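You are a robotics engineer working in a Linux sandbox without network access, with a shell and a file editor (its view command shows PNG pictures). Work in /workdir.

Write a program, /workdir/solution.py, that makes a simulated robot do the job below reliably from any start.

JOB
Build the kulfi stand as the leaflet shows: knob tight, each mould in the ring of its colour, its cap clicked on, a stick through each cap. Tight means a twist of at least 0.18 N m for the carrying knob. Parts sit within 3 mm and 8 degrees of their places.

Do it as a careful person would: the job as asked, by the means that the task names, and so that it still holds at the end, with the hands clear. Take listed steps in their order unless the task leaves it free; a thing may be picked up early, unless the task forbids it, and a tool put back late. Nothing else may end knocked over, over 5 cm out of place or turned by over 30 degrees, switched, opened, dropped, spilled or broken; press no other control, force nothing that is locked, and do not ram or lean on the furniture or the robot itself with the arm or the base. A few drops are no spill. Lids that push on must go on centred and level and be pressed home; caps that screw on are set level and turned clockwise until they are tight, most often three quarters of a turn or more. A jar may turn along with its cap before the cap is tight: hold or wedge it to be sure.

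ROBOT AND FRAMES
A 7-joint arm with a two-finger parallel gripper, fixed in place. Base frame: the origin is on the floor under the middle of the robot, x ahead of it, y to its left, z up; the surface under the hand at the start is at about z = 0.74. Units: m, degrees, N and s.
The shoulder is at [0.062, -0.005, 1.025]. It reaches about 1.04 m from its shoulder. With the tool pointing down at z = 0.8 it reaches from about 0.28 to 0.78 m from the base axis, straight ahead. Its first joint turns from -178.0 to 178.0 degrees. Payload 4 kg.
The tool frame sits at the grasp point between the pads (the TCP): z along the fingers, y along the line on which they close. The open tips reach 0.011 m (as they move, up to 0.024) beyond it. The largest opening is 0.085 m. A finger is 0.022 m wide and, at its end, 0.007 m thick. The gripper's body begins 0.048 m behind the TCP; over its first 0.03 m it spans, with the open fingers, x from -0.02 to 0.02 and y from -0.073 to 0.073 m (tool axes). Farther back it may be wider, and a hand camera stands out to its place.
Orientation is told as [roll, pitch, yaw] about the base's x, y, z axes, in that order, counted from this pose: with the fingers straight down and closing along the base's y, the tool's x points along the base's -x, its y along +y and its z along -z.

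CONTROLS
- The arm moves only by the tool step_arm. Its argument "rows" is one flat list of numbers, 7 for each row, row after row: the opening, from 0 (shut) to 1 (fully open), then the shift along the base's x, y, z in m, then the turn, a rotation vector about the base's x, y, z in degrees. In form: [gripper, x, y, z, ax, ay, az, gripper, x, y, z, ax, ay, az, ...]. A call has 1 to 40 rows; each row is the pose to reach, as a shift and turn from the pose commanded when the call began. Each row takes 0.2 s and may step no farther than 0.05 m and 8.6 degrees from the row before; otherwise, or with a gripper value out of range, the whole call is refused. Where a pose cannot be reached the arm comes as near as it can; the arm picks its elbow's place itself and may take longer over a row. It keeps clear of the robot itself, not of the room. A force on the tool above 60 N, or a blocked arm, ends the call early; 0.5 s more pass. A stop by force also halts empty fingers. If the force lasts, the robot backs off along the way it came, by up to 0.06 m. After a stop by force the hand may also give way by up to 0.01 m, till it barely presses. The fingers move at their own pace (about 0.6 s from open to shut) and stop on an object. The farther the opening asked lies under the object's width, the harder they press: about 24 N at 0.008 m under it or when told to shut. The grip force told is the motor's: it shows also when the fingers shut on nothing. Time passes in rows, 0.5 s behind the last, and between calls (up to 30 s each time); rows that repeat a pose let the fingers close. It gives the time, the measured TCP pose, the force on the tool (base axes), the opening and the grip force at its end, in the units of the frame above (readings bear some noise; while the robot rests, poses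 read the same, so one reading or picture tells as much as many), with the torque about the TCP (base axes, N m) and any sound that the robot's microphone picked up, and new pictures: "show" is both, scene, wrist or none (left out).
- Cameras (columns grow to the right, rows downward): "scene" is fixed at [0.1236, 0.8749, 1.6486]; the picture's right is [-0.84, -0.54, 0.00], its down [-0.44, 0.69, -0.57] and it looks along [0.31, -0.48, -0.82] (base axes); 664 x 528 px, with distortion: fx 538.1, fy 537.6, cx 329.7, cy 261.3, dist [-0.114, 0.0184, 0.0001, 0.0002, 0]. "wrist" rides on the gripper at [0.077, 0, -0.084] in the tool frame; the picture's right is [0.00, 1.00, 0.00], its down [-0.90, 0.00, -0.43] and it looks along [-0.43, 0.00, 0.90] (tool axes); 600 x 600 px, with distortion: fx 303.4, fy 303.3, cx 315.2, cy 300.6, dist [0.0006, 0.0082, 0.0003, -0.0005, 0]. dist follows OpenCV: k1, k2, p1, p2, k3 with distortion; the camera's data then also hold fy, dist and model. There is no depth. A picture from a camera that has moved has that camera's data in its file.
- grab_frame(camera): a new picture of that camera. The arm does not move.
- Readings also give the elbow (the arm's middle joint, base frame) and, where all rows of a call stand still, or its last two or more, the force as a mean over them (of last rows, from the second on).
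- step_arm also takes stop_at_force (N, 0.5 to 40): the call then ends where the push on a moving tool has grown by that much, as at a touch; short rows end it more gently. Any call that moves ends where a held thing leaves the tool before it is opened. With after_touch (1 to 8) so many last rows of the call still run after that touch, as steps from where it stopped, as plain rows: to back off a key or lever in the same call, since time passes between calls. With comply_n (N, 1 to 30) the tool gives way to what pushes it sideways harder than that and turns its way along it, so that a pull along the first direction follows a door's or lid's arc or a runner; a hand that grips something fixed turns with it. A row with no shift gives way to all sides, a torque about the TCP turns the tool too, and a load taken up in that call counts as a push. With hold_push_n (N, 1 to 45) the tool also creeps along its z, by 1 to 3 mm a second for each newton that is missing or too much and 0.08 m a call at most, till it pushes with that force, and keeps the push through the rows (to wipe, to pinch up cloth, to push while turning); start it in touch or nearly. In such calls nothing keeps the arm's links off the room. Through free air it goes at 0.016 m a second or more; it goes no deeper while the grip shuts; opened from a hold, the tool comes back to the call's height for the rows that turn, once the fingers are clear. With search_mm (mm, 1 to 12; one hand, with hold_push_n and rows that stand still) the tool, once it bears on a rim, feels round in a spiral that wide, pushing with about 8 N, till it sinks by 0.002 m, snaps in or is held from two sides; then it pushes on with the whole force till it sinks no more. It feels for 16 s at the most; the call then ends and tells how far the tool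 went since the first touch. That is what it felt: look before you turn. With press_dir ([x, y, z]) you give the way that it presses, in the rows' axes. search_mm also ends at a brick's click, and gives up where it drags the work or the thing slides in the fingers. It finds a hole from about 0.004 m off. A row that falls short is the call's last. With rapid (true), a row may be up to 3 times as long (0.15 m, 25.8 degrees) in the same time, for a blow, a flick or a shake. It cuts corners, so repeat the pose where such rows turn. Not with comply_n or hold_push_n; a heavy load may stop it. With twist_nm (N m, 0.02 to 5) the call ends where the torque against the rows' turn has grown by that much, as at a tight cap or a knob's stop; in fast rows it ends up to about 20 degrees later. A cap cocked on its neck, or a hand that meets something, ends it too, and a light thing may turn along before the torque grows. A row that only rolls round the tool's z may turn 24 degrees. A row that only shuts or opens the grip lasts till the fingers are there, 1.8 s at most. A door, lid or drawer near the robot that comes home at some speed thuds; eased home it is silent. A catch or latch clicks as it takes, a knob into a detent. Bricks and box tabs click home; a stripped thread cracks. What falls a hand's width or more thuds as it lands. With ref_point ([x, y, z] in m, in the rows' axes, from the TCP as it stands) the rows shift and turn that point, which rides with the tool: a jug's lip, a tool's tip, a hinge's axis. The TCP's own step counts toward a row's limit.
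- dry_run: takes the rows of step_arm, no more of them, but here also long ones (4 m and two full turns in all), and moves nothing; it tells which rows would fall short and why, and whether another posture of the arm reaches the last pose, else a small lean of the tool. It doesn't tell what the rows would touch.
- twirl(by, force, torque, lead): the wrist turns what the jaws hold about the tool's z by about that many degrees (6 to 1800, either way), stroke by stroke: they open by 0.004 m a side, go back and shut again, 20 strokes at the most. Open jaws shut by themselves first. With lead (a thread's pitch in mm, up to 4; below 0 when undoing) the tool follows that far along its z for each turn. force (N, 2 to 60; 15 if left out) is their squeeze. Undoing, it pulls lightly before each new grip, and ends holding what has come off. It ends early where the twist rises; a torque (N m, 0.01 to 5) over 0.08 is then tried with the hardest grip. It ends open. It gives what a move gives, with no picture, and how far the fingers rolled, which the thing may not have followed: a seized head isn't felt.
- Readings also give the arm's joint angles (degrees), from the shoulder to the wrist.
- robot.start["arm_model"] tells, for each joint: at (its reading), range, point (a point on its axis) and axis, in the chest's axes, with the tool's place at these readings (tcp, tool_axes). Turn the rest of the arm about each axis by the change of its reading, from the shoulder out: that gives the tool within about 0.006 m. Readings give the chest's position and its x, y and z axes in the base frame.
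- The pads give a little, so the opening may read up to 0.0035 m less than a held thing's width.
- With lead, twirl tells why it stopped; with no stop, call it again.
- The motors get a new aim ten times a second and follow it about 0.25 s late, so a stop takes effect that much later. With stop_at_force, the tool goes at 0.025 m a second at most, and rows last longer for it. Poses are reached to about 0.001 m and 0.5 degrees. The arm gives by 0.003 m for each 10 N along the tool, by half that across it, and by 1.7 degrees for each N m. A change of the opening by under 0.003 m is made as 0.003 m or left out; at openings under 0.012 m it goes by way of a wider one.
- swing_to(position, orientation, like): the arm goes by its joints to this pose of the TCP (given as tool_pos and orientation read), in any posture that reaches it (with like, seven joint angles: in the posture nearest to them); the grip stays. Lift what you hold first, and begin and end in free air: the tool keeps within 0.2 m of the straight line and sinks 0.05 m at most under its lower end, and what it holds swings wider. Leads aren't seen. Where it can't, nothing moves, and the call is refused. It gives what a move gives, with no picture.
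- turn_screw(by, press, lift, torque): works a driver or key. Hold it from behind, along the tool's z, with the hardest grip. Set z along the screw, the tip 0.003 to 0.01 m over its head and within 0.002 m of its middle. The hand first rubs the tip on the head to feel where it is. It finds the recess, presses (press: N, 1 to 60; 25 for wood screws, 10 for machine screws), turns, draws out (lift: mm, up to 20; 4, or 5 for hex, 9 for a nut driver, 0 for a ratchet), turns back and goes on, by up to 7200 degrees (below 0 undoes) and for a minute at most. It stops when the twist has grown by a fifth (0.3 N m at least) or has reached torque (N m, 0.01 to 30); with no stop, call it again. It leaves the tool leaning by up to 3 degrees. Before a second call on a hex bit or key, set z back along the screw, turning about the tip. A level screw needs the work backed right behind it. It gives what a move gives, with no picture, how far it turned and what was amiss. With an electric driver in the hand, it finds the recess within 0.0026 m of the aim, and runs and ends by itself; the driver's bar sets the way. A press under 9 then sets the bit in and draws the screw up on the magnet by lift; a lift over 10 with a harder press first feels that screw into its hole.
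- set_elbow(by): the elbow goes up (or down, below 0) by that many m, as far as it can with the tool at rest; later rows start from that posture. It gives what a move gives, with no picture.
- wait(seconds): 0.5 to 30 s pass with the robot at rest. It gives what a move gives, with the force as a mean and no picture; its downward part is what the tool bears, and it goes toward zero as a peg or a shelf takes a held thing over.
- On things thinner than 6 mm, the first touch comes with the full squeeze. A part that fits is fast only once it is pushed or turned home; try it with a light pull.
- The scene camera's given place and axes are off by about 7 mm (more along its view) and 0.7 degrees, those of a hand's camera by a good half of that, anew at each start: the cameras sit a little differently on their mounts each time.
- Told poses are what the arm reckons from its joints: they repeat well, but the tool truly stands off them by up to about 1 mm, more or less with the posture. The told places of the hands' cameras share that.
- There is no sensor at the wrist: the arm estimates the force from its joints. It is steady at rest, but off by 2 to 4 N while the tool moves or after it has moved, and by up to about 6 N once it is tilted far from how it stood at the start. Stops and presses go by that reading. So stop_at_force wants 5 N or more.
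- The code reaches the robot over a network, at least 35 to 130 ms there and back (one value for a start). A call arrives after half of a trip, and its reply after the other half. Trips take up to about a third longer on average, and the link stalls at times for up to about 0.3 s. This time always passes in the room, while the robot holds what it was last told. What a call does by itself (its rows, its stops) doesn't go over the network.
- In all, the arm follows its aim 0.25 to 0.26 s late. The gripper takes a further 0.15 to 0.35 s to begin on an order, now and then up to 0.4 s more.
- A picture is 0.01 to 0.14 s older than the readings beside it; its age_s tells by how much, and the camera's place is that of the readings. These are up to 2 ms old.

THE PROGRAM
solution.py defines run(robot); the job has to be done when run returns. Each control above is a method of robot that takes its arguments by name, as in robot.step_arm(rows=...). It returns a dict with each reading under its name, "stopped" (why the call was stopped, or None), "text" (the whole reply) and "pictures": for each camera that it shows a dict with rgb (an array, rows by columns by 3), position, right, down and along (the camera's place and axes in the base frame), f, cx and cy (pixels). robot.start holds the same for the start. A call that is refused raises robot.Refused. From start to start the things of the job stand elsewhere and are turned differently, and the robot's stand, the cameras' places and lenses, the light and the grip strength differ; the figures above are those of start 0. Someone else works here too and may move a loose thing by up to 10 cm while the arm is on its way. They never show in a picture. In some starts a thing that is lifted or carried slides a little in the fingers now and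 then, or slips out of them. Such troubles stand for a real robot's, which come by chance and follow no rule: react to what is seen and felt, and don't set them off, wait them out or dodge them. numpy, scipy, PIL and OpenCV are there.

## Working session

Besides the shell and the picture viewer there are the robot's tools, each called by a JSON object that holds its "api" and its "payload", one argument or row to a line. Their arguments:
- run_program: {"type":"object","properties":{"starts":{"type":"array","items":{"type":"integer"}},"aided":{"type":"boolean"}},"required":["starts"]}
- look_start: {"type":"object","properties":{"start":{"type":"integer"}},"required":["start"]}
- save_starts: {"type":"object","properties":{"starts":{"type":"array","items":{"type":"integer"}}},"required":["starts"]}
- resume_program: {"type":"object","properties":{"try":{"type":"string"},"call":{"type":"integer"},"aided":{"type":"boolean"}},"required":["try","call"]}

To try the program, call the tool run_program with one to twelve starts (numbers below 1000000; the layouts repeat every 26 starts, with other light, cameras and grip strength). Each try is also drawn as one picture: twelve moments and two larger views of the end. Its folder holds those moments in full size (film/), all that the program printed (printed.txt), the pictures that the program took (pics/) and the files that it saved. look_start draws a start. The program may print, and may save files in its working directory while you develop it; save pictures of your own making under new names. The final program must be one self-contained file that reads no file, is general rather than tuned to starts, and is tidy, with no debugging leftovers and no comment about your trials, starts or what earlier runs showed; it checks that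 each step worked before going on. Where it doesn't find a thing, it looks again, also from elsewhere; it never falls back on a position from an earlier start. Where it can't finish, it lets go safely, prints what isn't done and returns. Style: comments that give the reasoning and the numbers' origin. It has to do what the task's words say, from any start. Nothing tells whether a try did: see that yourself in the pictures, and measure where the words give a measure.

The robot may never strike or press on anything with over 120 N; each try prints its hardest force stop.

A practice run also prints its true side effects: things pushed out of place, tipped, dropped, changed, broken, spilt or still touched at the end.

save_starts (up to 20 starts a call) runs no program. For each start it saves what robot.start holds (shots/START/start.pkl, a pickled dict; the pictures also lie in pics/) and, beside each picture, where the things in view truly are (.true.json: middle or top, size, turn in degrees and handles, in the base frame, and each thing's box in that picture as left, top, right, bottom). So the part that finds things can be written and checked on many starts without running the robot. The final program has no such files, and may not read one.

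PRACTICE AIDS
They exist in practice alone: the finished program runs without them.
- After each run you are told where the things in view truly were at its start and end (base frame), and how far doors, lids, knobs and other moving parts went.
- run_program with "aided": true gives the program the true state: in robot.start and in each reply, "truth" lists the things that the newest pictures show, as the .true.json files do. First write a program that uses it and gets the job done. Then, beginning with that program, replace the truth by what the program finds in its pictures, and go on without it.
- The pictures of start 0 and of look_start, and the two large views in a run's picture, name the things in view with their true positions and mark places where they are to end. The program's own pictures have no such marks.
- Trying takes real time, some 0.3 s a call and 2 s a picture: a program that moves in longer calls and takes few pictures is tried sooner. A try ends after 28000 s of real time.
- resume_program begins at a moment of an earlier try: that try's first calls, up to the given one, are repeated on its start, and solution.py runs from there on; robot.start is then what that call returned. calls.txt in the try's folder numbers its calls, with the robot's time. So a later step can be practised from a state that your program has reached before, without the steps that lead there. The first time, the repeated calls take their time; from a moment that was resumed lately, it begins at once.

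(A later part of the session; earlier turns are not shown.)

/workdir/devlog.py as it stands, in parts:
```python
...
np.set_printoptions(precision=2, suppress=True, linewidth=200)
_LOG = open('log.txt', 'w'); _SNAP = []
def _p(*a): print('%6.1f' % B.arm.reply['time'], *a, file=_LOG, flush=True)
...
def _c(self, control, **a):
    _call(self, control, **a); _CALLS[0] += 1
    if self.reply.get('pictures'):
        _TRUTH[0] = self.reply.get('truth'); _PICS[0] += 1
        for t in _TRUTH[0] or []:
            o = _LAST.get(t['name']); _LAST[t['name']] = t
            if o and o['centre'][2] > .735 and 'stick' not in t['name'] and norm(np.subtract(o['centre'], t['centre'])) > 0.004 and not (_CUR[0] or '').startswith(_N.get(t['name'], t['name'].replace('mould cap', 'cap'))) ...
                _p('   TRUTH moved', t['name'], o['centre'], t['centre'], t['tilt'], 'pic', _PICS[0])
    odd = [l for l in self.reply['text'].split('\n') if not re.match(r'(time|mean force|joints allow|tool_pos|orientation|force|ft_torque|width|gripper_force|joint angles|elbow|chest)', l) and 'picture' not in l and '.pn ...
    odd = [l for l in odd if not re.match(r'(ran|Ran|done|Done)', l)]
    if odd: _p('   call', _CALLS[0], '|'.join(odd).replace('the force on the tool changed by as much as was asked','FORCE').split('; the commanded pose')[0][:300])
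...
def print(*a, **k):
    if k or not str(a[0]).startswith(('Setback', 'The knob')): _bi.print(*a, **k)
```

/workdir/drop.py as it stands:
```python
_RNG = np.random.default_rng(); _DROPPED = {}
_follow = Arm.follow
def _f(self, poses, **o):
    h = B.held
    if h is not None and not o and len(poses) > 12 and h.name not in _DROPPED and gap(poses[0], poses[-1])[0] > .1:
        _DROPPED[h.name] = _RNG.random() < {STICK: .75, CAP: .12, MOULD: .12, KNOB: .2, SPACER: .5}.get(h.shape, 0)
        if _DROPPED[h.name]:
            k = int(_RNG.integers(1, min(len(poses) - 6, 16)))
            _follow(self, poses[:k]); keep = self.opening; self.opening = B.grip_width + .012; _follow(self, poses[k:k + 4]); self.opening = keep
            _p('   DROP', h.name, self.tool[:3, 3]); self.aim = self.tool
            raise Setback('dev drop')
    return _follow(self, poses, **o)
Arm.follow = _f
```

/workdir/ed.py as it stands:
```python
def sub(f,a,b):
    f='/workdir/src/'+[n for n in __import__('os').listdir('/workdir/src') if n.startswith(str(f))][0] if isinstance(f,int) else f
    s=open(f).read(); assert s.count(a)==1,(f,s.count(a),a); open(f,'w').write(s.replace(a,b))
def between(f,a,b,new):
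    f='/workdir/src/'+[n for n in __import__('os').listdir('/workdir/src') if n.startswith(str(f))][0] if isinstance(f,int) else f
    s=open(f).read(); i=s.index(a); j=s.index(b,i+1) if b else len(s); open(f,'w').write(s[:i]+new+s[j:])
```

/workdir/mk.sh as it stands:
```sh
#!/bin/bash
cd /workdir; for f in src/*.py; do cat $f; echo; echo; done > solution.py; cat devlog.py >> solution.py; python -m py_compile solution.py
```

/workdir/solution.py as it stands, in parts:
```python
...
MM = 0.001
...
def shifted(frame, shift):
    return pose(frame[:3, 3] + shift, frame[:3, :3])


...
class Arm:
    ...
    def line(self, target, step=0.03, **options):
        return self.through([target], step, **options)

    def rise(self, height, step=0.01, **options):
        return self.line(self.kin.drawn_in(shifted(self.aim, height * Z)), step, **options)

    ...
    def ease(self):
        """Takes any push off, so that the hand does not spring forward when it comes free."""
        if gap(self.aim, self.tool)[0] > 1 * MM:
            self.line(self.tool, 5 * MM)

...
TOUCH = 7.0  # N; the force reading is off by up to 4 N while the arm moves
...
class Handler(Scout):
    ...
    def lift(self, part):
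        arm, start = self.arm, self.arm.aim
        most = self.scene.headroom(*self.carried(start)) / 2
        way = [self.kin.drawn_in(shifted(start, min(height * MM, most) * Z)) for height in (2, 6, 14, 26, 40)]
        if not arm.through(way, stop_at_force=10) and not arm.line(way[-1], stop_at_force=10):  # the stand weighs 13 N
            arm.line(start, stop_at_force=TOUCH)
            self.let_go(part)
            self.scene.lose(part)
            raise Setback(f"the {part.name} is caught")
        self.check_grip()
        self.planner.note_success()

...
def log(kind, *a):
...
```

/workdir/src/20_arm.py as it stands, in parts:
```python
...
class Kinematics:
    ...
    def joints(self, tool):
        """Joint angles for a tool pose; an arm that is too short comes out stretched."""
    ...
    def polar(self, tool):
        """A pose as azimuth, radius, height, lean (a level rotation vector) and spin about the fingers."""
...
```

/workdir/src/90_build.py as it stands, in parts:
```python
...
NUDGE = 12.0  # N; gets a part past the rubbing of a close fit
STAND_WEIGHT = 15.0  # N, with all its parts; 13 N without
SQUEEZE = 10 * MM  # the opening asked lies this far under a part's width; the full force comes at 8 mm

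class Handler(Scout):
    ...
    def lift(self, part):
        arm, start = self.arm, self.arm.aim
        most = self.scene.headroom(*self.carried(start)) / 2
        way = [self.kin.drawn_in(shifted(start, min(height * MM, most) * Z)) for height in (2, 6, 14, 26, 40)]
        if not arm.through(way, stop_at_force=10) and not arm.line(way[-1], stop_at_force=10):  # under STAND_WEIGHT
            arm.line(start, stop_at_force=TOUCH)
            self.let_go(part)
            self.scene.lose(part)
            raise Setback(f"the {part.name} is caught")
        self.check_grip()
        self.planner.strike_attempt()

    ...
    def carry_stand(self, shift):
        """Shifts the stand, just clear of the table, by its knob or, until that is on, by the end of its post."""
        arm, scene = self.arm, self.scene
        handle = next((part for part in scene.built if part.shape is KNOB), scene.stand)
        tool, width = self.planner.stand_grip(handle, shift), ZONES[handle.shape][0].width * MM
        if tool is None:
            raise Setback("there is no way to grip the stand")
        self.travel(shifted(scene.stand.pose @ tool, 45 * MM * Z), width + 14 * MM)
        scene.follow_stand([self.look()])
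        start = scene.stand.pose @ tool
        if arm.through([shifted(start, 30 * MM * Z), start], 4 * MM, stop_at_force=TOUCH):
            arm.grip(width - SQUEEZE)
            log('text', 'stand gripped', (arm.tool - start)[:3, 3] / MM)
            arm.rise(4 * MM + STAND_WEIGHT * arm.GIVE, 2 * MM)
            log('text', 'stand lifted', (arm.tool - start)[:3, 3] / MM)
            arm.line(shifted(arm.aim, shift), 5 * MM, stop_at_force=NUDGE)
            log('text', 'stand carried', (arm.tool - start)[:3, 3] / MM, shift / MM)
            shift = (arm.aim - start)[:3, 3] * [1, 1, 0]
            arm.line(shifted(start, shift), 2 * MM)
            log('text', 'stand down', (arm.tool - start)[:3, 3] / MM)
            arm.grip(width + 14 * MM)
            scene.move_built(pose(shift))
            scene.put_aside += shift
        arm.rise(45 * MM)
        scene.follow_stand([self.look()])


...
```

```bash
cd /workdir; cat res.py | cut -c1-220; grep "== spacer" runs/034_start67/log.txt | head -3; python res.py 034_start70 272 "red mould" 4 >/dev/null
```

```text
"""python res.py RUN CALL 'part names,...' : solution.py that resumes after that call (a view with an empty hand) and builds these parts."""
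import pickle,sys,base64,zlib,os,glob
run,call,names=sys.argv[1],int(sys.argv[2]),sys.argv[3].split(',')
d=pickle.load(open(f'runs/{run}/dev.pkl','rb')); v=[v for v in d['views'] if v['call']<=call and not v['held']][-1]
d['start'].pop('truth',None)
blob=base64.b64encode(zlib.compress(pickle.dumps(dict(d,views=None,snaps=None,v=v))))
os.system('./mk.sh')
open('solution.py','a').write(f'''
import base64, zlib
_D = pickle.loads(zlib.decompress(base64.b64decode({blob!r})))
def _build(self):
    d, v, S = _D, _D['v'], self.scene
    self.mount.__dict__.update(d['mount']); self.arm.opening = min(self.arm.width, .085)
    for p, T in zip(S.parts, v['poses']): p.pose = T
    S.built = [p for nm in v['built'] for p in S.parts if p.name == nm]; S.holders = [Part('holder', HOLDER).at(T) for T in v['holders']]
    self.fastened = set(p for p in S.built if p.shape in (KNOB, CAP)); S.lost = dict.fromkeys(p for p in S.parts if p.pose is None)
    S.area = Region(d['area']['frame'], d['area']['half'])
    g = d['ground']; G = S.ground = Ground.__new__(Ground); G.__dict__.update(g); G.region = Region(g['region']['frame'], g['region']['half'])
    if 'floor' not in g:
        G.floor = np.where(ndimage.binary_erosion(abs(G.grid[..., 2] - BOARD_Z) < 1e-6, iterations=3), BOARD_Z, TABLE_Z)
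        G.boards = np.vstack([G.boards, sockets_beside(S.holders, S.area.frame[:3, 0])])
    for p in S.lost:
        T = [t for t in v['truth'] if p.name.startswith(_N.get(t['name'], t['name'].replace('mould cap', 'cap'))) and ('stick' not in p.name or t['tilt'] > 10)]
        if T: S.lost[p] = np.array(T[0]['centre'])
    nxt = self.next_part
    def only(tries, most):
        if all(any(p.name == n for p in S.built) for n in {names!r}) or self.held is None and sum(tries.values()) > {int(sys.argv[4]) if len(sys.argv)>4 else 12}: return None
        return nxt(tries, most)
    self.next_part = only; self.assemble(TRIES)
Builder.build = _build
_run2 = run
def run(robot):
    robot.start = dict(_D['start'], **robot.step_arm(rows=[min(robot.start['width'] / .085, 1), 0, 0, 0, 0, 0, 0], show='wrist')); _run2(robot)
''')
print('resume at call',v['call'])
 181.7 == spacer tube final cost 1.6 slant 4 w 18/32 tcp [-1.  0. 39.] call 62
 223.2 == spacer tube final cost inf  call 85
 280.2 == spacer tube final cost inf  call 103
```

```bash
cd /workdir; python res.py 034_start67 85 "spacer tube,knob" 8
```

```text
resume at call 85
```

{"api": "resume_program", "payload": {
  "try": "034_start67",
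  "call": 85,
  "aided": true
}}

```text
start 67: the program ran to its end; ended at 634 s after 169 calls; force stops 0; side effects: none; picture: runs/035_start67/film.png
truly, at the start (base frame, m): kulfi stand middle [0.705, 0.262, 0.806], turned -92.0 degrees; drip dish middle [0.742, 0.455, 0.759], turned -90.0 degrees; holder plate middle [0.535, 0.498, 0.766], turned -141.0 degrees; spacer tube middle [0.546, -0.062, 0.771], turned 106.0 degrees; red mould middle [0.765, -0.033, 0.786], turned -90.0 degrees; bamboo stick middle [0.58, 0.107, 0.812], turned -90.0 degrees; yellow mould middle [0.765, 0.107, 0.786], turned -90.0 degrees; bamboo stick middle [0.58, 0.072, 0.812], turned -90.0 degrees; green mould middle [0.833, -0.123, 0.776], turned -108.0 degrees; bamboo stick middle [0.58, 0.037, 0.812], turned -90.0 degrees; blue mould middle [0.765, 0.037, 0.786], turned -90.0 degrees; bamboo stick middle [0.58, 0.002, 0.812], turned -90.0 degrees; carrying knob middle [0.534, 0.034, 0.766], turned -81.0 degrees; red mould cap middle [0.648, 0.127, 0.76], turned -55.0 degrees; yellow mould cap middle [0.68, -0.103, 0.76], turned -90.0 degrees; green mould cap middle [0.68, 0.037, 0.76], turned -90.0 degrees
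truly, at the end (base frame, m): kulfi stand middle [0.705, 0.263, 0.806], turned -92.0 degrees; drip dish middle [0.705, 0.263, 0.759], turned -1.0 degrees; holder plate middle [0.705, 0.263, 0.807], turned -94.0 degrees; spacer tube middle [0.705, 0.262, 0.838], turned 89.0 degrees; red mould middle [0.765, -0.033, 0.786], turned -90.0 degrees; bamboo stick middle [0.58, 0.107, 0.812], turned -90.0 degrees; yellow mould middle [0.765, 0.107, 0.786], turned -90.0 degrees; bamboo stick middle [0.58, 0.072, 0.812], turned -90.0 degrees; green mould middle [0.833, -0.123, 0.776], turned -108.0 degrees; bamboo stick middle [0.58, 0.037, 0.812], turned -90.0 degrees; blue mould middle [0.765, 0.037, 0.786], turned -90.0 degrees; bamboo stick middle [0.58, 0.002, 0.812], turned -90.0 degrees; carrying knob middle [0.705, 0.263, 0.876], turned -77.0 degrees; red mould cap middle [0.648, 0.127, 0.76], turned -55.0 degrees; yellow mould cap middle [0.68, -0.103, 0.76], turned -90.0 degrees; green mould cap middle [0.68, 0.037, 0.76], turned -90.0 degrees
Not done: blue mould, green mould, yellow mould, red mould, blue cap, green cap, yellow cap, red cap, stick for the blue cap, stick for the green cap, stick for the yellow cap, stick for the red cap.
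```

```bash
cd /workdir; grep -E "==|stand |SETBACK|Error|END|call" runs/035*/log.txt | grep -v "twist\|FORCE" | sed -E 's/ +/ /g' | cut -c1-170 | head -50
```

```text
 224.0 == spacer tube final cost inf call 0
 224.0 SETBACK there was no way to grip the spacer tube F [0.8 1.5 2.2]
 242.0 == spacer tube final cost inf call 9
 260.6 stand pic 5 [ 0.1 -0.1 -0.2 0. 0. -1.9] sup 0.80/0.89 seen 1.1 err [-0.2 0.1 -0.2] tilt 0.0/0
 265.2 z 148.0 F [2.6 1. 1.1] T [-0.24 0.24 0.03] w 7.7 stand gripped [0.18 0.29 0.76]
 268.3 z 163.2 F [ 1.4 2.2 -11.6] T [-0.33 0.04 0.03] w 7.7 stand lifted [-0.02 0.79 15.96]
 274.4 z 166.4 F [ 1.9 2.6 -10.8] T [-0.44 -0.03 -0.08] w 7.7 stand carried [-138.32 12.89 19.16] [-139.47 12.2 0. ]
 277.5 z 148.1 F [ 3.2 0.8 -10.3] T [-0.3 0.32 -0.13] w 7.7 stand down [-139.72 12.99 0.86]
 282.0 TRUTH moved kulfi stand [0.705, 0.262, 0.806] [0.565, 0.275, 0.806] 0 pic 6
 282.0 stand pic 6 [-0.5 0.4 0. 0. 0. -0.3] sup 0.91/0.91 seen 1.1 err [-0.2 -0.3 0. ] tilt 0.0/0
 295.4 == spacer tube final cost 4.2 slant -68 w 18/32 tcp [22. 0. 32.] call 29
 327.9 stand pic 13 [ 0.2 0.1 -0.1 0. 0. 0.2] sup 0.85/0.85 seen 0.7 err [ 0. -0.2 -0.1] tilt 0.0/0
 330.5 stand pic 14 [ 0.1 0.1 -0.1 0. 0. 0. ] sup 0.83/0.83 seen 1.6 err [ 0.1 -0.1 -0.1] tilt 0.0/0
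 345.7 stand pic 15 [ 0. -0.1 -0.2 0. 0. -0.1] sup 0.80/0.81 seen 1.6 err [ 0.1 0.8 -0.2] tilt 0.0/0
 345.7 == knob final cost 1.3 slant 4 w 33/47 tcp [-1. 0. 36.] call 48
 371.0 stand pic 18 [-0.3 -0.5 0.1 0. 0. -0.1] sup 0.89/0.88 seen 1.8 err [-0.1 0.3 0.1] tilt 0.0/0
 373.6 stand pic 19 [-0. 0.1 0.1 0. 0. 0. ] sup 0.89/0.89 seen 3.3 err [-0.2 0.4 0.1] tilt 0.0/0
 400.9 call 71 stopped in row 5: the torque grew by the amount asked
 410.9 call 76 stopped in row 11: the torque grew by the amount asked
 441.1 call 88 stopped in row 10: the torque grew by the amount asked
 448.9 call 93 stopped in row 6: the torque grew by the amount asked
 499.7 call 112 stopped in row 4: the torque grew by the amount asked
 580.8 call 138 stopped in row 21: the torque grew by the amount asked
 603.7 stand pic 20 [ 0.2 -0.1 0.5 0. 0. -0.1] sup 0.89/0.89 seen 2.0 err [0. 0.3 0.5] tilt 0.0/0
 607.2 stand pic 21 [-0.2 0.1 0.2 0. 0. -0. ] sup 0.91/0.91 seen 2.0 err [-0.1 0.4 0.2] tilt 0.0/0
 611.9 z 155.9 F [ 1.7 -0.3 3.5] T [-0.03 0.4 0.07] w 33.9 stand gripped [0.26 0.02 0.26]
 614.8 z 170.0 F [ 2.5 1.6 -14. ] T [-0.37 0.21 -0.04] w 33.9 stand lifted [ 0.46 0.32 14.36]
 621.7 z 169.8 F [ 2.6 0.9 -12.4] T [-0.27 0.22 0.05] w 33.9 stand carried [139.96 -11.68 14.16] [139.47 -12.2 -0. ]
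 623.9 z 156.5 F [ 1.6 -0.2 -11.4] T [ 0.06 0.06 -0.04] w 33.9 stand down [139.56 -11.68 0.86]
 628.6 TRUTH moved kulfi stand [0.565, 0.274, 0.806] [0.705, 0.263, 0.806] 0 pic 22
 628.6 stand pic 22 [ 0.2 0.9 0.3 0. 0. -0. ] sup 0.93/0.93 seen 2.0 err [-0.5 0. 0.3] tilt 0.0/0
 633.6 END calls 168 pics 22 cpu 43
```

```bash
cd /workdir; cat > e.py <<'E'
from ed import *
sub(90,'''STAND_WEIGHT = 15.0  # N, with all its parts; 13 N without
''','')
sub(90,'''# under STAND_WEIGHT''','''# the stand weighs 13 N''')
sub(90,'''arm.rise(4 * MM + STAND_WEIGHT * arm.GIVE, 2 * MM)''','''arm.rise(12 * MM, 2 * MM)''')
sub(90,'''            arm.line(shifted(start, shift), 2 * MM)
            log('text', 'stand down', (arm.tool - start)[:3, 3] / MM)
''','''            arm.line(shifted(start, shift - 4 * MM * Z), 1.5 * MM, stop_at_force=TOUCH)
            log('text', 'stand down', (arm.tool - start)[:3, 3] / MM)
            arm.ease()
''')
E
python e.py; ./mk.sh; sed -i 's/{STICK: .75, CAP: .12, MOULD: .12, KNOB: .2, SPACER: .5}/{STICK: .45, CAP: .3, MOULD: .3, KNOB: .3, SPACER: .4, PLATE: .15, DISH: .15}/' drop.py; cat drop.py >> solution.py; python chk.py | grep -v " B \| v \|other"; cp src/* bak/c13/
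```

```text
(no output)
```

{"api": "run_program", "payload": {
  "starts": [72,73,74,75,76,77,78,79],
  "aided": true
}}

```text
start 72: the program ran to its end; ended at 2274 s after 850 calls; force stops 0; side effects: none; picture: runs/036_start72/film.png
truly, at the start (base frame, m): kulfi stand middle [0.362, -0.567, 0.806], turned -175.0 degrees; drip dish middle [0.556, -0.651, 0.759], turned 179.0 degrees; holder plate middle [0.568, -0.466, 0.767], turned -11.0 degrees; spacer tube middle [0.057, -0.48, 0.771], turned -180.0 degrees; red mould middle [0.01, -0.627, 0.786], turned 54.0 degrees; bamboo stick middle [0.207, -0.48, 0.812], turned 180.0 degrees; yellow mould middle [0.207, -0.665, 0.786], turned -180.0 degrees; bamboo stick middle [0.172, -0.48, 0.812], turned -180.0 degrees; green mould middle [-0.024, -0.748, 0.776], turned 92.0 degrees; bamboo stick middle [0.137, -0.48, 0.812], turned 180.0 degrees; blue mould middle [0.137, -0.665, 0.786], turned -180.0 degrees; bamboo stick middle [0.102, -0.48, 0.812], turned -180.0 degrees; carrying knob middle [0.199, -0.435, 0.766], turned 56.0 degrees; red mould cap middle [0.227, -0.599, 0.76], turned 107.0 degrees; yellow mould cap middle [0.07, -0.725, 0.755], turned -84.0 degrees; green mould cap middle [0.137, -0.58, 0.76], turned 180.0 degrees
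truly, at the end (base frame, m): kulfi stand middle [0.362, -0.567, 0.806], turned -176.0 degrees; drip dish middle [0.363, -0.567, 0.759], turned 5.0 degrees; holder plate middle [0.363, -0.567, 0.807], turned -175.0 degrees; spacer tube middle [0.362, -0.566, 0.838], turned -123.0 degrees; red mould middle [0.395, -0.528, 0.79], turned 27.0 degrees; bamboo stick middle [0.207, -0.48, 0.812], turned 180.0 degrees; yellow mould middle [0.324, -0.534, 0.79], turned -46.0 degrees; bamboo stick middle [0.329, -0.605, 0.82], turned 46.0 degrees; green mould middle [0.33, -0.605, 0.79], turned -41.0 degrees; bamboo stick middle [0.395, -0.528, 0.82], turned -123.0 degrees; blue mould middle [0.403, -0.6, 0.79], turned 53.0 degrees; bamboo stick middle [0.324, -0.534, 0.821], turned 61.0 degrees; carrying knob middle [0.362, -0.567, 0.876], turned 73.0 degrees; red mould cap middle [0.395, -0.528, 0.827], turned 81.0 degrees; yellow mould cap middle [0.324, -0.534, 0.827], turned -44.0 degrees; green mould cap middle [0.33, -0.605, 0.827], turned 154.0 degrees
Not done: blue cap, stick for the blue cap.

start 73: the program ran to its end; ended at 1099 s after 478 calls; force stops 0; side effects: none; picture: runs/036_start73/film.png
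truly, at the start (base frame, m): kulfi stand middle [0.354, -0.565, 0.806], turned 174.0 degrees; drip dish middle [0.556, -0.649, 0.759], turned -179.0 degrees; holder plate middle [0.66, -0.447, 0.766], turned 108.0 degrees; spacer tube middle [0.191, -0.53, 0.771], turned -44.0 degrees; red mould middle [0.067, -0.665, 0.786], turned 180.0 degrees; bamboo stick middle [0.207, -0.48, 0.812], turned 180.0 degrees; yellow mould middle [0.059, -0.503, 0.786], turned -20.0 degrees; bamboo stick middle [0.172, -0.48, 0.812], turned -180.0 degrees; green mould middle [0.043, -0.732, 0.776], turned -90.0 degrees; bamboo stick middle [0.137, -0.48, 0.812], turned 180.0 degrees; blue mould middle [0.137, -0.665, 0.786], turned 180.0 degrees; bamboo stick middle [0.102, -0.48, 0.812], turned -180.0 degrees; carrying knob middle [0.166, -0.338, 0.756], turned 27.0 degrees; red mould cap middle [0.207, -0.58, 0.76], turned 180.0 degrees; yellow mould cap middle [-0.018, -0.591, 0.76], turned 102.0 degrees; green mould cap middle [0.137, -0.58, 0.76], turned 180.0 degrees
truly, at the end (base frame, m): kulfi stand middle [0.354, -0.566, 0.806], turned 174.0 degrees; drip dish middle [0.355, -0.566, 0.759], turned -95.0 degrees; holder plate middle [0.355, -0.565, 0.807], turned 175.0 degrees; spacer tube middle [0.354, -0.566, 0.838], turned -28.0 degrees; red mould middle [0.271, -0.631, 0.758], turned 30.0 degrees; bamboo stick middle [0.207, -0.48, 0.812], turned 180.0 degrees; yellow mould middle [0.059, -0.503, 0.786], turned -20.0 degrees; bamboo stick middle [0.172, -0.48, 0.812], turned 180.0 degrees; green mould middle [0.316, -0.598, 0.79], turned -169.0 degrees; bamboo stick middle [0.137, -0.48, 0.812], turned 180.0 degrees; blue mould middle [0.386, -0.606, 0.79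], turned 159.0 degrees; bamboo stick middle [0.102, -0.48, 0.812], turned -180.0 degrees; carrying knob middle [0.354, -0.566, 0.876], turned 27.0 degrees; red mould cap middle [0.186, -0.573, 0.76], turned -163.0 degrees; yellow mould cap middle [-0.018, -0.591, 0.76], turned 102.0 degrees; green mould cap middle [0.137, -0.58, 0.76], turned 180.0 degrees
Stopped: Setback('there is no free way for the hand').
Not done: yellow mould, red mould, blue cap, green cap, yellow cap, red cap, stick for the blue cap, stick for the green cap, stick for the yellow cap, stick for the red cap.

start 74: the program ran to its end; ended at 1414 s after 619 calls; force stops 0; side effects: none; picture: runs/036_start74/film.png
truly, at the start (base frame, m): kulfi stand middle [0.73, 0.157, 0.806], turned -88.0 degrees; drip dish middle [0.755, 0.355, 0.759], turned -90.0 degrees; holder plate middle [0.545, 0.418, 0.767], turned 119.0 degrees; spacer tube middle [0.63, -0.155, 0.771], turned -58.0 degrees; red mould middle [0.737, -0.144, 0.786], turned 89.0 degrees; bamboo stick middle [0.58, 0.007, 0.812], turned -90.0 degrees; yellow mould middle [0.765, 0.007, 0.786], turned -90.0 degrees; bamboo stick middle [0.58, -0.028, 0.812], turned -90.0 degrees; green mould middle [0.819, -0.211, 0.776], turned -97.0 degrees; bamboo stick middle [0.58, -0.063, 0.812], turned -90.0 degrees; blue mould middle [0.765, -0.063, 0.786], turned -90.0 degrees; bamboo stick middle [0.58, -0.098, 0.812], turned -90.0 degrees; carrying knob middle [0.528, -0.219, 0.766], turned -164.0 degrees; red mould cap middle [0.68, 0.007, 0.76], turned -90.0 degrees; yellow mould cap middle [0.713, -0.248, 0.759], turned 179.0 degrees; green mould cap middle [0.68, -0.063, 0.76], turned -90.0 degrees
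truly, at the end (base frame, m): kulfi stand middle [0.73, 0.156, 0.806], turned -89.0 degrees; drip dish middle [0.73, 0.156, 0.759], turned 1.0 degrees; holder plate middle [0.73, 0.155, 0.807], turned -89.0 degrees; spacer tube middle [0.73, 0.156, 0.838], turned -54.0 degrees; red mould middle [0.694, 0.191, 0.79], turned 75.0 degrees; bamboo stick middle [0.694, 0.119, 0.821], turned -25.0 degrees; yellow mould middle [0.695, 0.119, 0.79], turned -59.0 degrees; bamboo stick middle [0.694, 0.191, 0.821], turned -142.0 degrees; green mould middle [0.767, 0.12, 0.79], turned 98.0 degrees; bamboo stick middle [0.766, 0.12, 0.821], turned 159.0 degrees; blue mould middle [0.765, 0.192, 0.79], turned -2.0 degrees; bamboo stick middle [0.765, 0.191, 0.82], turned -10.0 degrees; carrying knob middle [0.73, 0.156, 0.876], turned -135.0 degrees; red mould cap middle [0.694, 0.191, 0.827], turned -109.0 degrees; yellow mould cap middle [0.695, 0.119, 0.827], turned -77.0 degrees; green mould cap middle [0.767, 0.12, 0.827], turned -107.0 degrees
The kulfi stand is built.

start 75: the program ran to its end; ended at 649 s after 261 calls; force stops 0; side effects: none; picture: runs/036_start75/film.png
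truly, at the start (base frame, m): kulfi stand middle [0.667, 0.211, 0.806], turned -91.0 degrees; drip dish middle [0.705, 0.405, 0.759], turned -90.0 degrees; holder plate middle [0.491, 0.455, 0.767], turned -50.0 degrees; spacer tube middle [0.504, -0.051, 0.771], turned 84.0 degrees; red mould middle [0.677, -0.123, 0.786], turned 132.0 degrees; bamboo stick middle [0.53, 0.057, 0.812], turned -90.0 degrees; yellow mould middle [0.741, 0.089, 0.786], turned -169.0 degrees; bamboo stick middle [0.53, 0.022, 0.812], turned -90.0 degrees; green mould middle [0.792, -0.181, 0.758], turned 123.0 degrees; bamboo stick middle [0.53, -0.013, 0.812], turned -90.0 degrees; blue mould middle [0.715, -0.013, 0.786], turned -90.0 degrees; bamboo stick middle [0.53, -0.048, 0.812], turned -90.0 degrees; carrying knob middle [0.412, -0.002, 0.756], turned -83.0 degrees; red mould cap middle [0.604, 0.062, 0.76], turned 107.0 degrees; yellow mould cap middle [0.782, -0.056, 0.75], turned 125.0 degrees; green mould cap middle [0.63, -0.013, 0.76], turned -90.0 degrees
truly, at the end (base frame, m): kulfi stand middle [0.667, 0.211, 0.806], turned -91.0 degrees; drip dish middle [0.668, 0.211, 0.759], turned -91.0 degrees; holder plate middle [0.668, 0.211, 0.807], turned -91.0 degrees; spacer tube middle [0.667, 0.211, 0.838], turned 131.0 degrees; red mould middle [0.677, -0.123, 0.786], turned 132.0 degrees; bamboo stick middle [0.53, 0.057, 0.812], turned -90.0 degrees; yellow mould middle [0.741, 0.089, 0.786], turned -169.0 degrees; bamboo stick middle [0.53, 0.022, 0.812], turned -90.0 degrees; green mould middle [0.792, -0.181, 0.758], turned 123.0 degrees; bamboo stick middle [0.53, -0.013, 0.812], turned -97.0 degrees; blue mould middle [0.715, -0.013, 0.786], turned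 -90.0 degrees; bamboo stick middle [0.53, -0.048, 0.812], turned -90.0 degrees; carrying knob middle [0.435, -0.31, 0.756], turned 170.0 degrees; red mould cap middle [0.604, 0.062, 0.76], turned 107.0 degrees; yellow mould cap middle [0.782, -0.056, 0.75], turned 125.0 degrees; green mould cap middle [0.63, -0.013, 0.76], turned -90.0 degrees
Stopped: Setback('the arm stopped short (None)').
Not done: knob, blue mould, green mould, yellow mould, red mould, blue cap, green cap, yellow cap, red cap, stick for the blue cap, stick for the green cap, stick for the yellow cap, stick for the red cap.

start 76: the program ran to its end; ended at 2528 s after 1190 calls; force stops 0; side effects: none; picture: runs/036_start76/film.png
truly, at the start (base frame, m): kulfi stand middle [0.36, -0.635, 0.806], turned 180.0 degrees; drip dish middle [0.554, -0.694, 0.759], turned -178.0 degrees; holder plate middle [0.623, -0.503, 0.767], turned -161.0 degrees; spacer tube middle [0.09, -0.578, 0.771], turned -143.0 degrees; red mould middle [0.067, -0.715, 0.786], turned -180.0 degrees; bamboo stick middle [0.207, -0.53, 0.812], turned 180.0 degrees; yellow mould middle [0.207, -0.715, 0.786], turned -180.0 degrees; bamboo stick middle [0.172, -0.53, 0.812], turned -180.0 degrees; green mould middle [-0.02, -0.635, 0.786], turned -131.0 degrees; bamboo stick middle [0.137, -0.53, 0.812], turned 180.0 degrees; blue mould middle [0.137, -0.715, 0.786], turned -180.0 degrees; bamboo stick middle [0.102, -0.53, 0.812], turned -180.0 degrees; carrying knob middle [-0.013, -0.496, 0.766], turned -175.0 degrees; red mould cap middle [0.231, -0.613, 0.76], turned -120.0 degrees; yellow mould cap middle [-0.022, -0.79, 0.75], turned 44.0 degrees; green mould cap middle [0.149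, -0.642, 0.76], turned -121.0 degrees
truly, at the end (base frame, m): kulfi stand middle [0.351, -0.573, 0.806], turned 169.0 degrees; drip dish middle [0.351, -0.573, 0.759], turned -101.0 degrees; holder plate middle [0.351, -0.574, 0.807], turned 171.0 degrees; spacer tube middle [0.267, -0.661, 0.748], turned -169.0 degrees; red mould middle [0.392, -0.545, 0.79], turned 169.0 degrees; bamboo stick middle [0.38, -0.615, 0.82], turned -105.0 degrees; yellow mould middle [0.321, -0.532, 0.79], turned -175.0 degrees; bamboo stick middle [0.594, -0.44, 0.743], turned 94.0 degrees; green mould middle [0.309, -0.603, 0.791], turned -141.0 degrees; bamboo stick middle [0.311, -0.608, 0.821], turned 135.0 degrees; blue mould middle [0.38, -0.615, 0.79], turned 162.0 degrees; bamboo stick middle [0.322, -0.532, 0.82], turned -140.0 degrees; carrying knob middle [-0.013, -0.496, 0.766], turned -175.0 degrees; red mould cap middle [0.392, -0.545, 0.827], turned 111.0 degrees; yellow mould cap middle [0.321, -0.532, 0.827], turned 67.0 degrees; green mould cap middle [0.311, -0.608, 0.828], turned -125.0 degrees
Not done: spacer tube, knob, stick for the red cap.

start 77: the program ran to its end; ended at 648 s after 303 calls; force stops 0; side effects: none; picture: runs/036_start77/film.png
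truly, at the start (base frame, m): kulfi stand middle [0.694, 0.113, 0.806], turned -87.0 degrees; drip dish middle [0.743, 0.306, 0.759], turned -90.0 degrees; holder plate middle [0.529, 0.455, 0.765], turned -153.0 degrees; spacer tube middle [0.613, -0.166, 0.771], turned -102.0 degrees; red mould middle [0.765, -0.183, 0.786], turned -90.0 degrees; bamboo stick middle [0.58, -0.043, 0.812], turned -90.0 degrees; yellow mould middle [0.678, -0.225, 0.786], turned -157.0 degrees; bamboo stick middle [0.58, -0.078, 0.812], turned -90.0 degrees; green mould middle [0.69, -0.329, 0.758], turned 177.0 degrees; bamboo stick middle [0.58, -0.113, 0.812], turned -90.0 degrees; blue mould middle [0.765, -0.113, 0.786], turned -90.0 degrees; bamboo stick middle [0.58, -0.148, 0.812], turned -90.0 degrees; carrying knob middle [0.453, -0.043, 0.756], turned 146.0 degrees; red mould cap middle [0.68, -0.043, 0.76], turned -90.0 degrees; yellow mould cap middle [0.829, -0.248, 0.755], turned -85.0 degrees; green mould cap middle [0.68, -0.113, 0.76], turned -90.0 degrees
truly, at the end (base frame, m): kulfi stand middle [0.694, 0.113, 0.806], turned -87.0 degrees; drip dish middle [0.695, 0.114, 0.759], turned 93.0 degrees; holder plate middle [0.695, 0.113, 0.807], turned -88.0 degrees; spacer tube middle [0.695, 0.113, 0.838], turned 90.0 degrees; red mould middle [0.765, -0.183, 0.786], turned -90.0 degrees; bamboo stick middle [0.58, -0.043, 0.812], turned -90.0 degrees; yellow mould middle [0.678, -0.225, 0.786], turned -157.0 degrees; bamboo stick middle [0.58, -0.078, 0.812], turned -90.0 degrees; green mould middle [0.69, -0.329, 0.758], turned 177.0 degrees; bamboo stick middle [0.58, -0.113, 0.812], turned -90.0 degrees; blue mould middle [0.765, -0.113, 0.786], turned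 -90.0 degrees; bamboo stick middle [0.58, -0.148, 0.812], turned -90.0 degrees; carrying knob middle [0.552, -0.109, 0.767], turned -80.0 degrees; red mould cap middle [0.68, -0.043, 0.76], turned -90.0 degrees; yellow mould cap middle [0.829, -0.248, 0.755], turned -85.0 degrees; green mould cap middle [0.68, -0.113, 0.76], turned -90.0 degrees
Not done: knob, blue mould, green mould, yellow mould, red mould, blue cap, green cap, yellow cap, red cap, stick for the blue cap, stick for the green cap, stick for the yellow cap, stick for the red cap.

start 78: the program ran to its end; ended at 1370 s after 568 calls; force stops 0; side effects: none; picture: runs/036_start78/film.png
truly, at the start (base frame, m): kulfi stand middle [0.628, 0.313, 0.806], turned -90.0 degrees; drip dish middle [0.705, 0.505, 0.759], turned -90.0 degrees; holder plate middle [0.493, 0.656, 0.765], turned -154.0 degrees; spacer tube middle [0.57, 0.181, 0.771], turned -17.0 degrees; red mould middle [0.715, 0.017, 0.786], turned -90.0 degrees; bamboo stick middle [0.53, 0.157, 0.812], turned -90.0 degrees; yellow mould middle [0.501, 0.008, 0.786], turned -6.0 degrees; bamboo stick middle [0.53, 0.122, 0.812], turned -90.0 degrees; green mould middle [0.814, 0.052, 0.776], turned -56.0 degrees; bamboo stick middle [0.53, 0.087, 0.812], turned -90.0 degrees; blue mould middle [0.715, 0.087, 0.786], turned -90.0 degrees; bamboo stick middle [0.53, 0.052, 0.812], turned -90.0 degrees; carrying knob middle [0.483, 0.138, 0.766], turned -63.0 degrees; red mould cap middle [0.641, 0.161, 0.76], turned -94.0 degrees; yellow mould cap middle [0.802, -0.099, 0.75], turned -114.0 degrees; green mould cap middle [0.63, 0.087, 0.76], turned -90.0 degrees
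truly, at the end (base frame, m): kulfi stand middle [0.625, 0.308, 0.806], turned -90.0 degrees; drip dish middle [0.625, 0.307, 0.759], turned 0.0 degrees; holder plate middle [0.625, 0.308, 0.807], turned -90.0 degrees; spacer tube middle [0.625, 0.308, 0.838], turned -27.0 degrees; red mould middle [0.589, 0.344, 0.79], turned -121.0 degrees; bamboo stick middle [0.662, 0.343, 0.82], turned -140.0 degrees; yellow mould middle [0.589, 0.272, 0.79], turned 13.0 degrees; bamboo stick middle [0.589, 0.271, 0.82], turned -94.0 degrees; green mould middle [0.662, 0.271, 0.79], turned 135.0 degrees; bamboo stick middle [0.589, 0.344, 0.82], turned 119.0 degrees; blue mould middle [0.662, 0.344, 0.79], turned -73.0 degrees; bamboo stick middle [0.663, 0.272, 0.82], turned 155.0 degrees; carrying knob middle [0.625, 0.308, 0.876], turned -56.0 degrees; red mould cap middle [0.589, 0.344, 0.827], turned -74.0 degrees; yellow mould cap middle [0.589, 0.272, 0.827], turned -79.0 degrees; green mould cap middle [0.662, 0.271, 0.827], turned -117.0 degrees
The kulfi stand is built.

start 79: the program ran to its end; ended at 1963 s after 759 calls; force stops 0; side effects: none; picture: runs/036_start79/film.png
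truly, at the start (base frame, m): kulfi stand middle [0.646, 0.208, 0.806], turned -89.0 degrees; drip dish middle [0.703, 0.415, 0.759], turned -91.0 degrees; holder plate middle [0.518, 0.573, 0.764], turned 87.0 degrees; spacer tube middle [0.544, -0.104, 0.771], turned -9.0 degrees; red mould middle [0.715, -0.083, 0.786], turned -90.0 degrees; bamboo stick middle [0.53, 0.057, 0.812], turned -90.0 degrees; yellow mould middle [0.666, 0.053, 0.786], turned 119.0 degrees; bamboo stick middle [0.53, 0.022, 0.812], turned -90.0 degrees; green mould middle [0.666, -0.155, 0.786], turned -180.0 degrees; bamboo stick middle [0.53, -0.013, 0.812], turned -90.0 degrees; blue mould middle [0.715, -0.013, 0.786], turned -90.0 degrees; bamboo stick middle [0.53, -0.048, 0.812], turned -90.0 degrees; carrying knob middle [0.495, -0.165, 0.766], turned 64.0 degrees; red mould cap middle [0.598, 0.051, 0.76], turned -179.0 degrees; yellow mould cap middle [0.794, -0.114, 0.75], turned -10.0 degrees; green mould cap middle [0.63, -0.013, 0.76], turned -90.0 degrees
truly, at the end (base frame, m): kulfi stand middle [0.649, 0.21, 0.806], turned -92.0 degrees; drip dish middle [0.648, 0.209, 0.759], turned -92.0 degrees; holder plate middle [0.649, 0.21, 0.807], turned -92.0 degrees; spacer tube middle [0.506, 0.116, 0.748], turned -51.0 degrees; red mould middle [0.614, 0.248, 0.79], turned -106.0 degrees; bamboo stick middle [0.683, 0.172, 0.82], turned -135.0 degrees; yellow mould middle [0.611, 0.176, 0.79], turned 166.0 degrees; bamboo stick middle [0.614, 0.248, 0.821], turned -48.0 degrees; green mould middle [0.683, 0.173, 0.79], turned -175.0 degrees; bamboo stick middle [0.611, 0.176, 0.82], turned -32.0 degrees; blue mould middle [0.686, 0.244, 0.79], turned -39.0 degrees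; bamboo stick middle [0.686, 0.244, 0.82], turned 12.0 degrees; carrying knob middle [0.495, -0.165, 0.766], turned 64.0 degrees; red mould cap middle [0.614, 0.248, 0.827], turned 143.0 degrees; yellow mould cap middle [0.611, 0.176, 0.827], turned 105.0 degrees; green mould cap middle [0.683, 0.173, 0.827], turned -90.0 degrees
Not done: spacer tube, knob.
```

```bash
cd /workdir; cat > sb.sh <<'E'
#!/bin/bash
# sb.sh RUN_start : setbacks and moves, condensed
grep -E "==|DROP|SETBACK|aim off|Error|stand carried" runs/$1/log.txt | sed -E 's/ +/ /g; s/ F \[[^]]*\]//; s/ T \[[^]]*\]//; s/stick for the ([a-z]+) cap/st \1/g; s/there was no way to grip the.*/noway/; s/ w [0-9]+\/[0-9]+ tcp \[[^]]*\]//; s/^ ?[0-9.]+ //; s/SETBACK/!/; s/ cost//; s/slant /s/; s/call /c/; s/z [0-9.]+ w [0-9.]+ //' | uniq -c | sed -E 's/^ +1 //; s/^ +//' | grep -A${3:-12} -m${2:-99} DROP | tr '\n' ';' | sed 's/== //g' | cut -c1-${4:-900}; echo
E
chmod +x sb.sh; for s in 73 75 77; do echo "#$s"; ./sb.sh 036_start$s 9 14; done
```

```text
#73
DROP green mould [ 0.21 -0.67 0.96];! dev drop;green mould REST 7.5 s90 c358;green mould final 2.6 s30 c372;red mould final 1.0 s0 c391;DROP red mould [ 0.39 -0.53 1. ];! dev drop;red mould REST 7.9 s-82 c440;13 ! there is no free way for the hand;

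#75
DROP holder plate [0.54 0.34 0.93];! dev drop;holder plate final 1.8 s0 c67;spacer tube final 2.8 s12 c85;DROP spacer tube [0.58 0.03 0.94];! dev drop;spacer tube final 4.5 s30 c109;! the spacer tube lies otherwise than the grip was planned for;spacer tube final 7.8 s68 c113;! something has been moved;spacer tube final 8.2 s52 c128;knob REST 9.1 s135 c147;DROP knob [ 0.45 -0.11 0.88];! dev drop;knob REST 8.1 s-105 c172;knob REST 3.0 s38 c185;knob final 0.9 s0 c199;aim off 10.03 0.9;! the arm stopped short (None);aim off 10.58 1.03;! the arm stopped short (None);aim off 10.51 1.64;! the arm stopped short (None);aim off 9.39 1.51;! the arm stopped short (None);aim off 9.36 1.52;! the arm stopped short (None);

#77
DROP holder plate [0.61 0.16 0.93];! dev drop;holder plate final 1.6 s0 c85;spacer tube final 1.9 s-12 c103;aim off 294.15 102.39;! the arm stopped short (stopped in row 7: the held thing left the tool; the commanded pose is now the measured one);spacer tube REST 7.4 s-82 c124;! something has been moved;spacer tube REST 7.3 s-82 c138;spacer tube final 3.5 s45 c153;knob REST 9.0 s135 c171;knob final 2.8 s-23 c185;aim off 557.07 134.89;! the arm stopped short (stopped in row 8: the held thing left the tool; the commanded pose is now the measured one);knob REST 9.5 s135 c206;
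```

```bash
cd /workdir; f(){ sed -E 's/ +/ /g; s/ F \[[^]]*\]//' | cut -c1-150; }; grep -A12 "call 440" runs/036_start73/log.txt | f; echo; grep -A12 "call 199" runs/036_start75/log.txt | f; echo; grep -A28 "call 206" runs/036_start77/log.txt | f; tail -3 runs/036_start75/calls.txt | cut -c1-200
```

```text
 962.4 == red mould REST cost 7.9 slant -82 w 32/46 tcp [22. 0. 14.] call 440
 997.8 close pic 69 [-0.1 -0. -0.3 0.2 0. -0.3] sup 0.79/0.79 seen 1.0 err [-0.2 0.4 0.6] tilt 77.7/78 0.99
1000.0 close pic 70 [ 0. 0.3 -0.5 0.5 -0. 0.2] sup 0.77/0.76 seen 2.0 err [-0.2 0.7 0.1] tilt 77.2/78 1.0
1003.2 at grasp [ 0.03 0.26 -0.22]
1005.1 closed 31.2 20.3
1006.7 SETBACK there is no free way for the hand
1012.5 held pic 71 [ 0.2 -0.2 0.4 -0.2 -0.5 0. ] sup 0.66/0.67 seen 0.6 err [0.7 0.7 0.3] tilt 76.7/78
1012.5 SETBACK there is no free way for the hand
1018.4 held pic 72 [ 0.1 -0.2 0.3 -0.2 -0.5 0. ] sup 0.66/0.66 seen 0.6 err [0.6 0.7 0.3] tilt 76.7/78
1018.4 SETBACK there is no free way for the hand
1024.1 held pic 73 [ 0.2 -0.2 0.4 -0.2 -0.6 0. ] sup 0.67/0.69 seen 0.6 err [0.6 0.7 0.3] tilt 76.7/78
1024.1 SETBACK there is no free way for the hand
1029.9 held pic 74 [ 0.2 -0.2 0.4 -0.3 -0.5 0. ] sup 0.66/0.70 seen 0.6 err [0.6 0.7 0.2] tilt 76.8/78

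 544.0 == knob final cost 0.9 slant 0 w 33/47 tcp [ 0. 0. 36.] call 199
 550.2 close pic 58 [-0.1 -0.8 -0. 0. 0. 0. ] sup 0.72/0.72 seen 1.0 err [-0.1 0.2 -0. ] tilt 0.0/0 0.47
 552.4 close pic 59 [-0.1 -0.1 -0.3 0. 0. 0. ] sup 0.69/0.69 seen 2.0 err [-0.2 0.1 -0.3] tilt 0.0/0 0.73
 554.9 at grasp [-0.21 -0.43 -0.05]
 556.5 closed 33.7 31.2
 567.2 call 209 out of reach, approached as far as the arm can: row 23 (row 23: joint 1 at its end (1 is at the shoulder); short by 0.01 m and 1.0 deg
 567.2 aim off 10.03 0.9
 567.2 SETBACK the arm stopped short (None)
 569.1 held pic 60 [-0. 0.3 0.5 -0.4 0.1 0. ] sup 0.74/0.76 seen 0.7 err [ 0.3 -0. 0.2] tilt 0.6/1
 570.2 call 212 out of reach, approached as far as the arm can: row 1 (row 1: joint 1 at its end (1 is at the shoulder); short by 0.01 m and 1.0 degre
 570.2 aim off 10.58 1.03
 570.2 SETBACK the arm stopped short (None)
 572.1 held pic 61 [ 0. 0.3 0.5 -0.5 0.2 0. ] sup 0.70/0.72 seen 0.7 err [0.2 0. 0.1] tilt 0.7/1

 484.7 == knob REST cost 9.5 slant 135 w 33/47 tcp [-11. 0. 8.] call 206
 496.9 close pic 62 [ 0.7 0.2 -0.3 0. 0. 0. ] sup 0.65/0.69 seen 1.0 err [ 0.9 0.8 -1. ] tilt 180.0/180 0.99
 499.0 close pic 63 [-0.1 -0.1 0.2 0. 0. 0. ] sup 0.63/0.69 seen 2.0 err [ 0.8 0.8 -0.8] tilt 180.0/180 0.99
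 501.9 at grasp [-0.42 -0.53 -0.06]
 503.3 closed 33.5 23.0
 513.9 held pic 64 [-0.5 -0.5 -0.1 -0.1 -0.6 0. ] sup 0.74/0.70 seen 0.8 err [ 0.3 0.8 -1.3] tilt 90.7/90
 517.8 call 218 stopped in row 11: FORCE
 517.8 lowered -4.0 [ 0.38 0.32 -0.38]
 521.1 == knob final cost 2.8 slant -23 w 33/47 tcp [ 6. 0. 36.] call 220
 528.4 call 222 out of reach, approached as far as the arm can: row 23 (row 23: joint 6, 7 at its end (1 is at the shoulder); short by 0.001 m and 9.0
 528.4 aim off 7.03 63.95
 528.4 SETBACK the arm stopped short (None)
 528.4 == knob final cost 5.6 slant -23 w 33/47 tcp [13. 0. 37.] call 222
 530.6 call 224 out of reach, approached as far as the arm can: row 1 (row 1: joint 6, 7 at its end (1 is at the shoulder); short by 0.001 m and 6.0 d
 530.6 aim off 9.45 54.66
 530.6 SETBACK the arm stopped short (None)
 530.6 == knob REST cost 7.4 slant 45 w 33/47 tcp [-18. 0. 32.] call 224
 541.8 close pic 65 [-3.3 4.2 0.2 0. 0. -0.2] sup 0.55/0.09 seen 1.0 err [ 0.7 1.2 -0.5] tilt 90.0/90 0.99
 543.9 close pic 66 [-0.4 -0.3 0.5 0. 0. 0.4] sup 0.62/0.62 seen 2.0 err [ 0.3 0.9 -0. ] tilt 90.0/90 0.98
 546.8 at grasp [-0.02 -0.68 0.32]
 548.2 closed 33.5 24.8
 555.5 call 233 out of reach, approached as far as the arm can: row 20 (row 20: joint 7 at its end (1 is at the shoulder); short by 0.001 m and 7.0 de
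 555.5 aim off 13.85 69.15
 555.5 SETBACK the arm stopped short (None)
 557.2 held pic 67 [-0.1 -0.6 0.2 0.1 0.1 0. ] sup 0.67/0.55 seen 0.7 err [-0. -0.3 0.4] tilt 42.4/43
 558.2 call 236 out of reach, approached as far as the arm can: row 1 (row 1: joint 6, 7 at its end (1 is at the shoulder); short by 0.001 m and 6.0 d
 558.2 aim off 14.65 69.1
 558.2 SETBACK the arm stopped short (None)
 560.0 held pic 68 [-0.1 -0.6 0.2 0.2 0.2 0. ] sup 0.67/0.69 seen 0.7 err [0.5 0.4 0.7] tilt 42.3/43
259 645.0 s step_arm
260 648.1 s step_arm
261 649.3 s step_arm
```

```bash
cd /workdir; ls runs/036_start77 | head; ls runs/036_start77/pics | tail -3; cat runs/036_start77/pics/$(ls runs/036_start77/pics | grep wrist.json | tail -1) | cut -c1-400; grep -c "out of reach" runs/0*/log.txt | grep -v ":0" | tr '\n' ' '
```

```text
calls.txt
dev.pkl
film
film.png
log.txt
pics
printed.txt
solution.py
328_wrist.png
331_wrist.json
331_wrist.png
{"position": [0.5957, -0.0912, 1.1002], "right": [0.5759, -0.8007, -0.1649], "down": [-0.7553, -0.5983, 0.2674], "along": [-0.3128, -0.0296, -0.9493], "f": 303.4, "cx": 315.2, "cy": 300.6, "fy": 303.3, "dist": [0.0006, 0.0082, 0.0003, -0.0005, 0], "model": "radial", "age_s": 0.094}
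runs/018_start14/log.txt:1 runs/036_start75/log.txt:11 runs/036_start77/log.txt:22 
```

```bash
cd /workdir; python - <<'E'
from ed import *
sub('/workdir/devlog.py','''    odd = [l for l in self.reply''','''    q = np.array(self.reply['joint angles']); print('%6.1f' % self.reply['time'], _CALLS[0], q.round().astype(int), self.kin.joints(self.tool).round().astype(int), self.kin.polar(self.tool).round(2), file=_JL, flush=True)
    odd = [l for l in self.reply''')
sub('/workdir/devlog.py',"_LOG = open('log.txt', 'w');","_LOG = open('log.txt', 'w'); _JL = open('joints.txt', 'w');")
E
python res.py 036_start77 206 "knob" 3
```

```text
resume at call 206
```

{"api": "resume_program", "payload": {
  "try": "036_start77",
  "call": 206,
  "aided": true
}}

```text
start 77: the program ran to its end; ended at 570 s after 35 calls; force stops 0; side effects: none; picture: runs/037_start77/film.png
truly, at the start (base frame, m): kulfi stand middle [0.694, 0.113, 0.806], turned -87.0 degrees; drip dish middle [0.743, 0.306, 0.759], turned -90.0 degrees; holder plate middle [0.529, 0.455, 0.765], turned -153.0 degrees; spacer tube middle [0.613, -0.166, 0.771], turned -102.0 degrees; red mould middle [0.765, -0.183, 0.786], turned -90.0 degrees; bamboo stick middle [0.58, -0.043, 0.812], turned -90.0 degrees; yellow mould middle [0.678, -0.225, 0.786], turned -157.0 degrees; bamboo stick middle [0.58, -0.078, 0.812], turned -90.0 degrees; green mould middle [0.69, -0.329, 0.758], turned 177.0 degrees; bamboo stick middle [0.58, -0.113, 0.812], turned -90.0 degrees; blue mould middle [0.765, -0.113, 0.786], turned -90.0 degrees; bamboo stick middle [0.58, -0.148, 0.812], turned -90.0 degrees; carrying knob middle [0.453, -0.043, 0.756], turned 146.0 degrees; red mould cap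 middle [0.68, -0.043, 0.76], turned -90.0 degrees; yellow mould cap middle [0.829, -0.248, 0.755], turned -85.0 degrees; green mould cap middle [0.68, -0.113, 0.76], turned -90.0 degrees
truly, at the end (base frame, m): kulfi stand middle [0.694, 0.113, 0.806], turned -87.0 degrees; drip dish middle [0.695, 0.114, 0.759], turned 93.0 degrees; holder plate middle [0.695, 0.113, 0.807], turned -88.0 degrees; spacer tube middle [0.695, 0.113, 0.838], turned 90.0 degrees; red mould middle [0.765, -0.183, 0.786], turned -90.0 degrees; bamboo stick middle [0.58, -0.043, 0.812], turned -90.0 degrees; yellow mould middle [0.678, -0.225, 0.786], turned -157.0 degrees; bamboo stick middle [0.58, -0.078, 0.812], turned -90.0 degrees; green mould middle [0.69, -0.329, 0.758], turned 177.0 degrees; bamboo stick middle [0.58, -0.113, 0.812], turned -90.0 degrees; blue mould middle [0.765, -0.113, 0.786], turned -90.0 degrees; bamboo stick middle [0.58, -0.148, 0.812], turned -90.0 degrees; carrying knob middle [0.433, -0.36, 0.756], turned 75.0 degrees; red mould cap middle [0.68, -0.043, 0.76], turned -90.0 degrees; yellow mould cap middle [0.829, -0.248, 0.755], turned -85.0 degrees; green mould cap middle [0.68, -0.113, 0.76], turned -90.0 degrees
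Not done: knob, blue mould, green mould, yellow mould, red mould, blue cap, green cap, yellow cap, red cap, stick for the blue cap, stick for the green cap, stick for the yellow cap, stick for the red cap.
```

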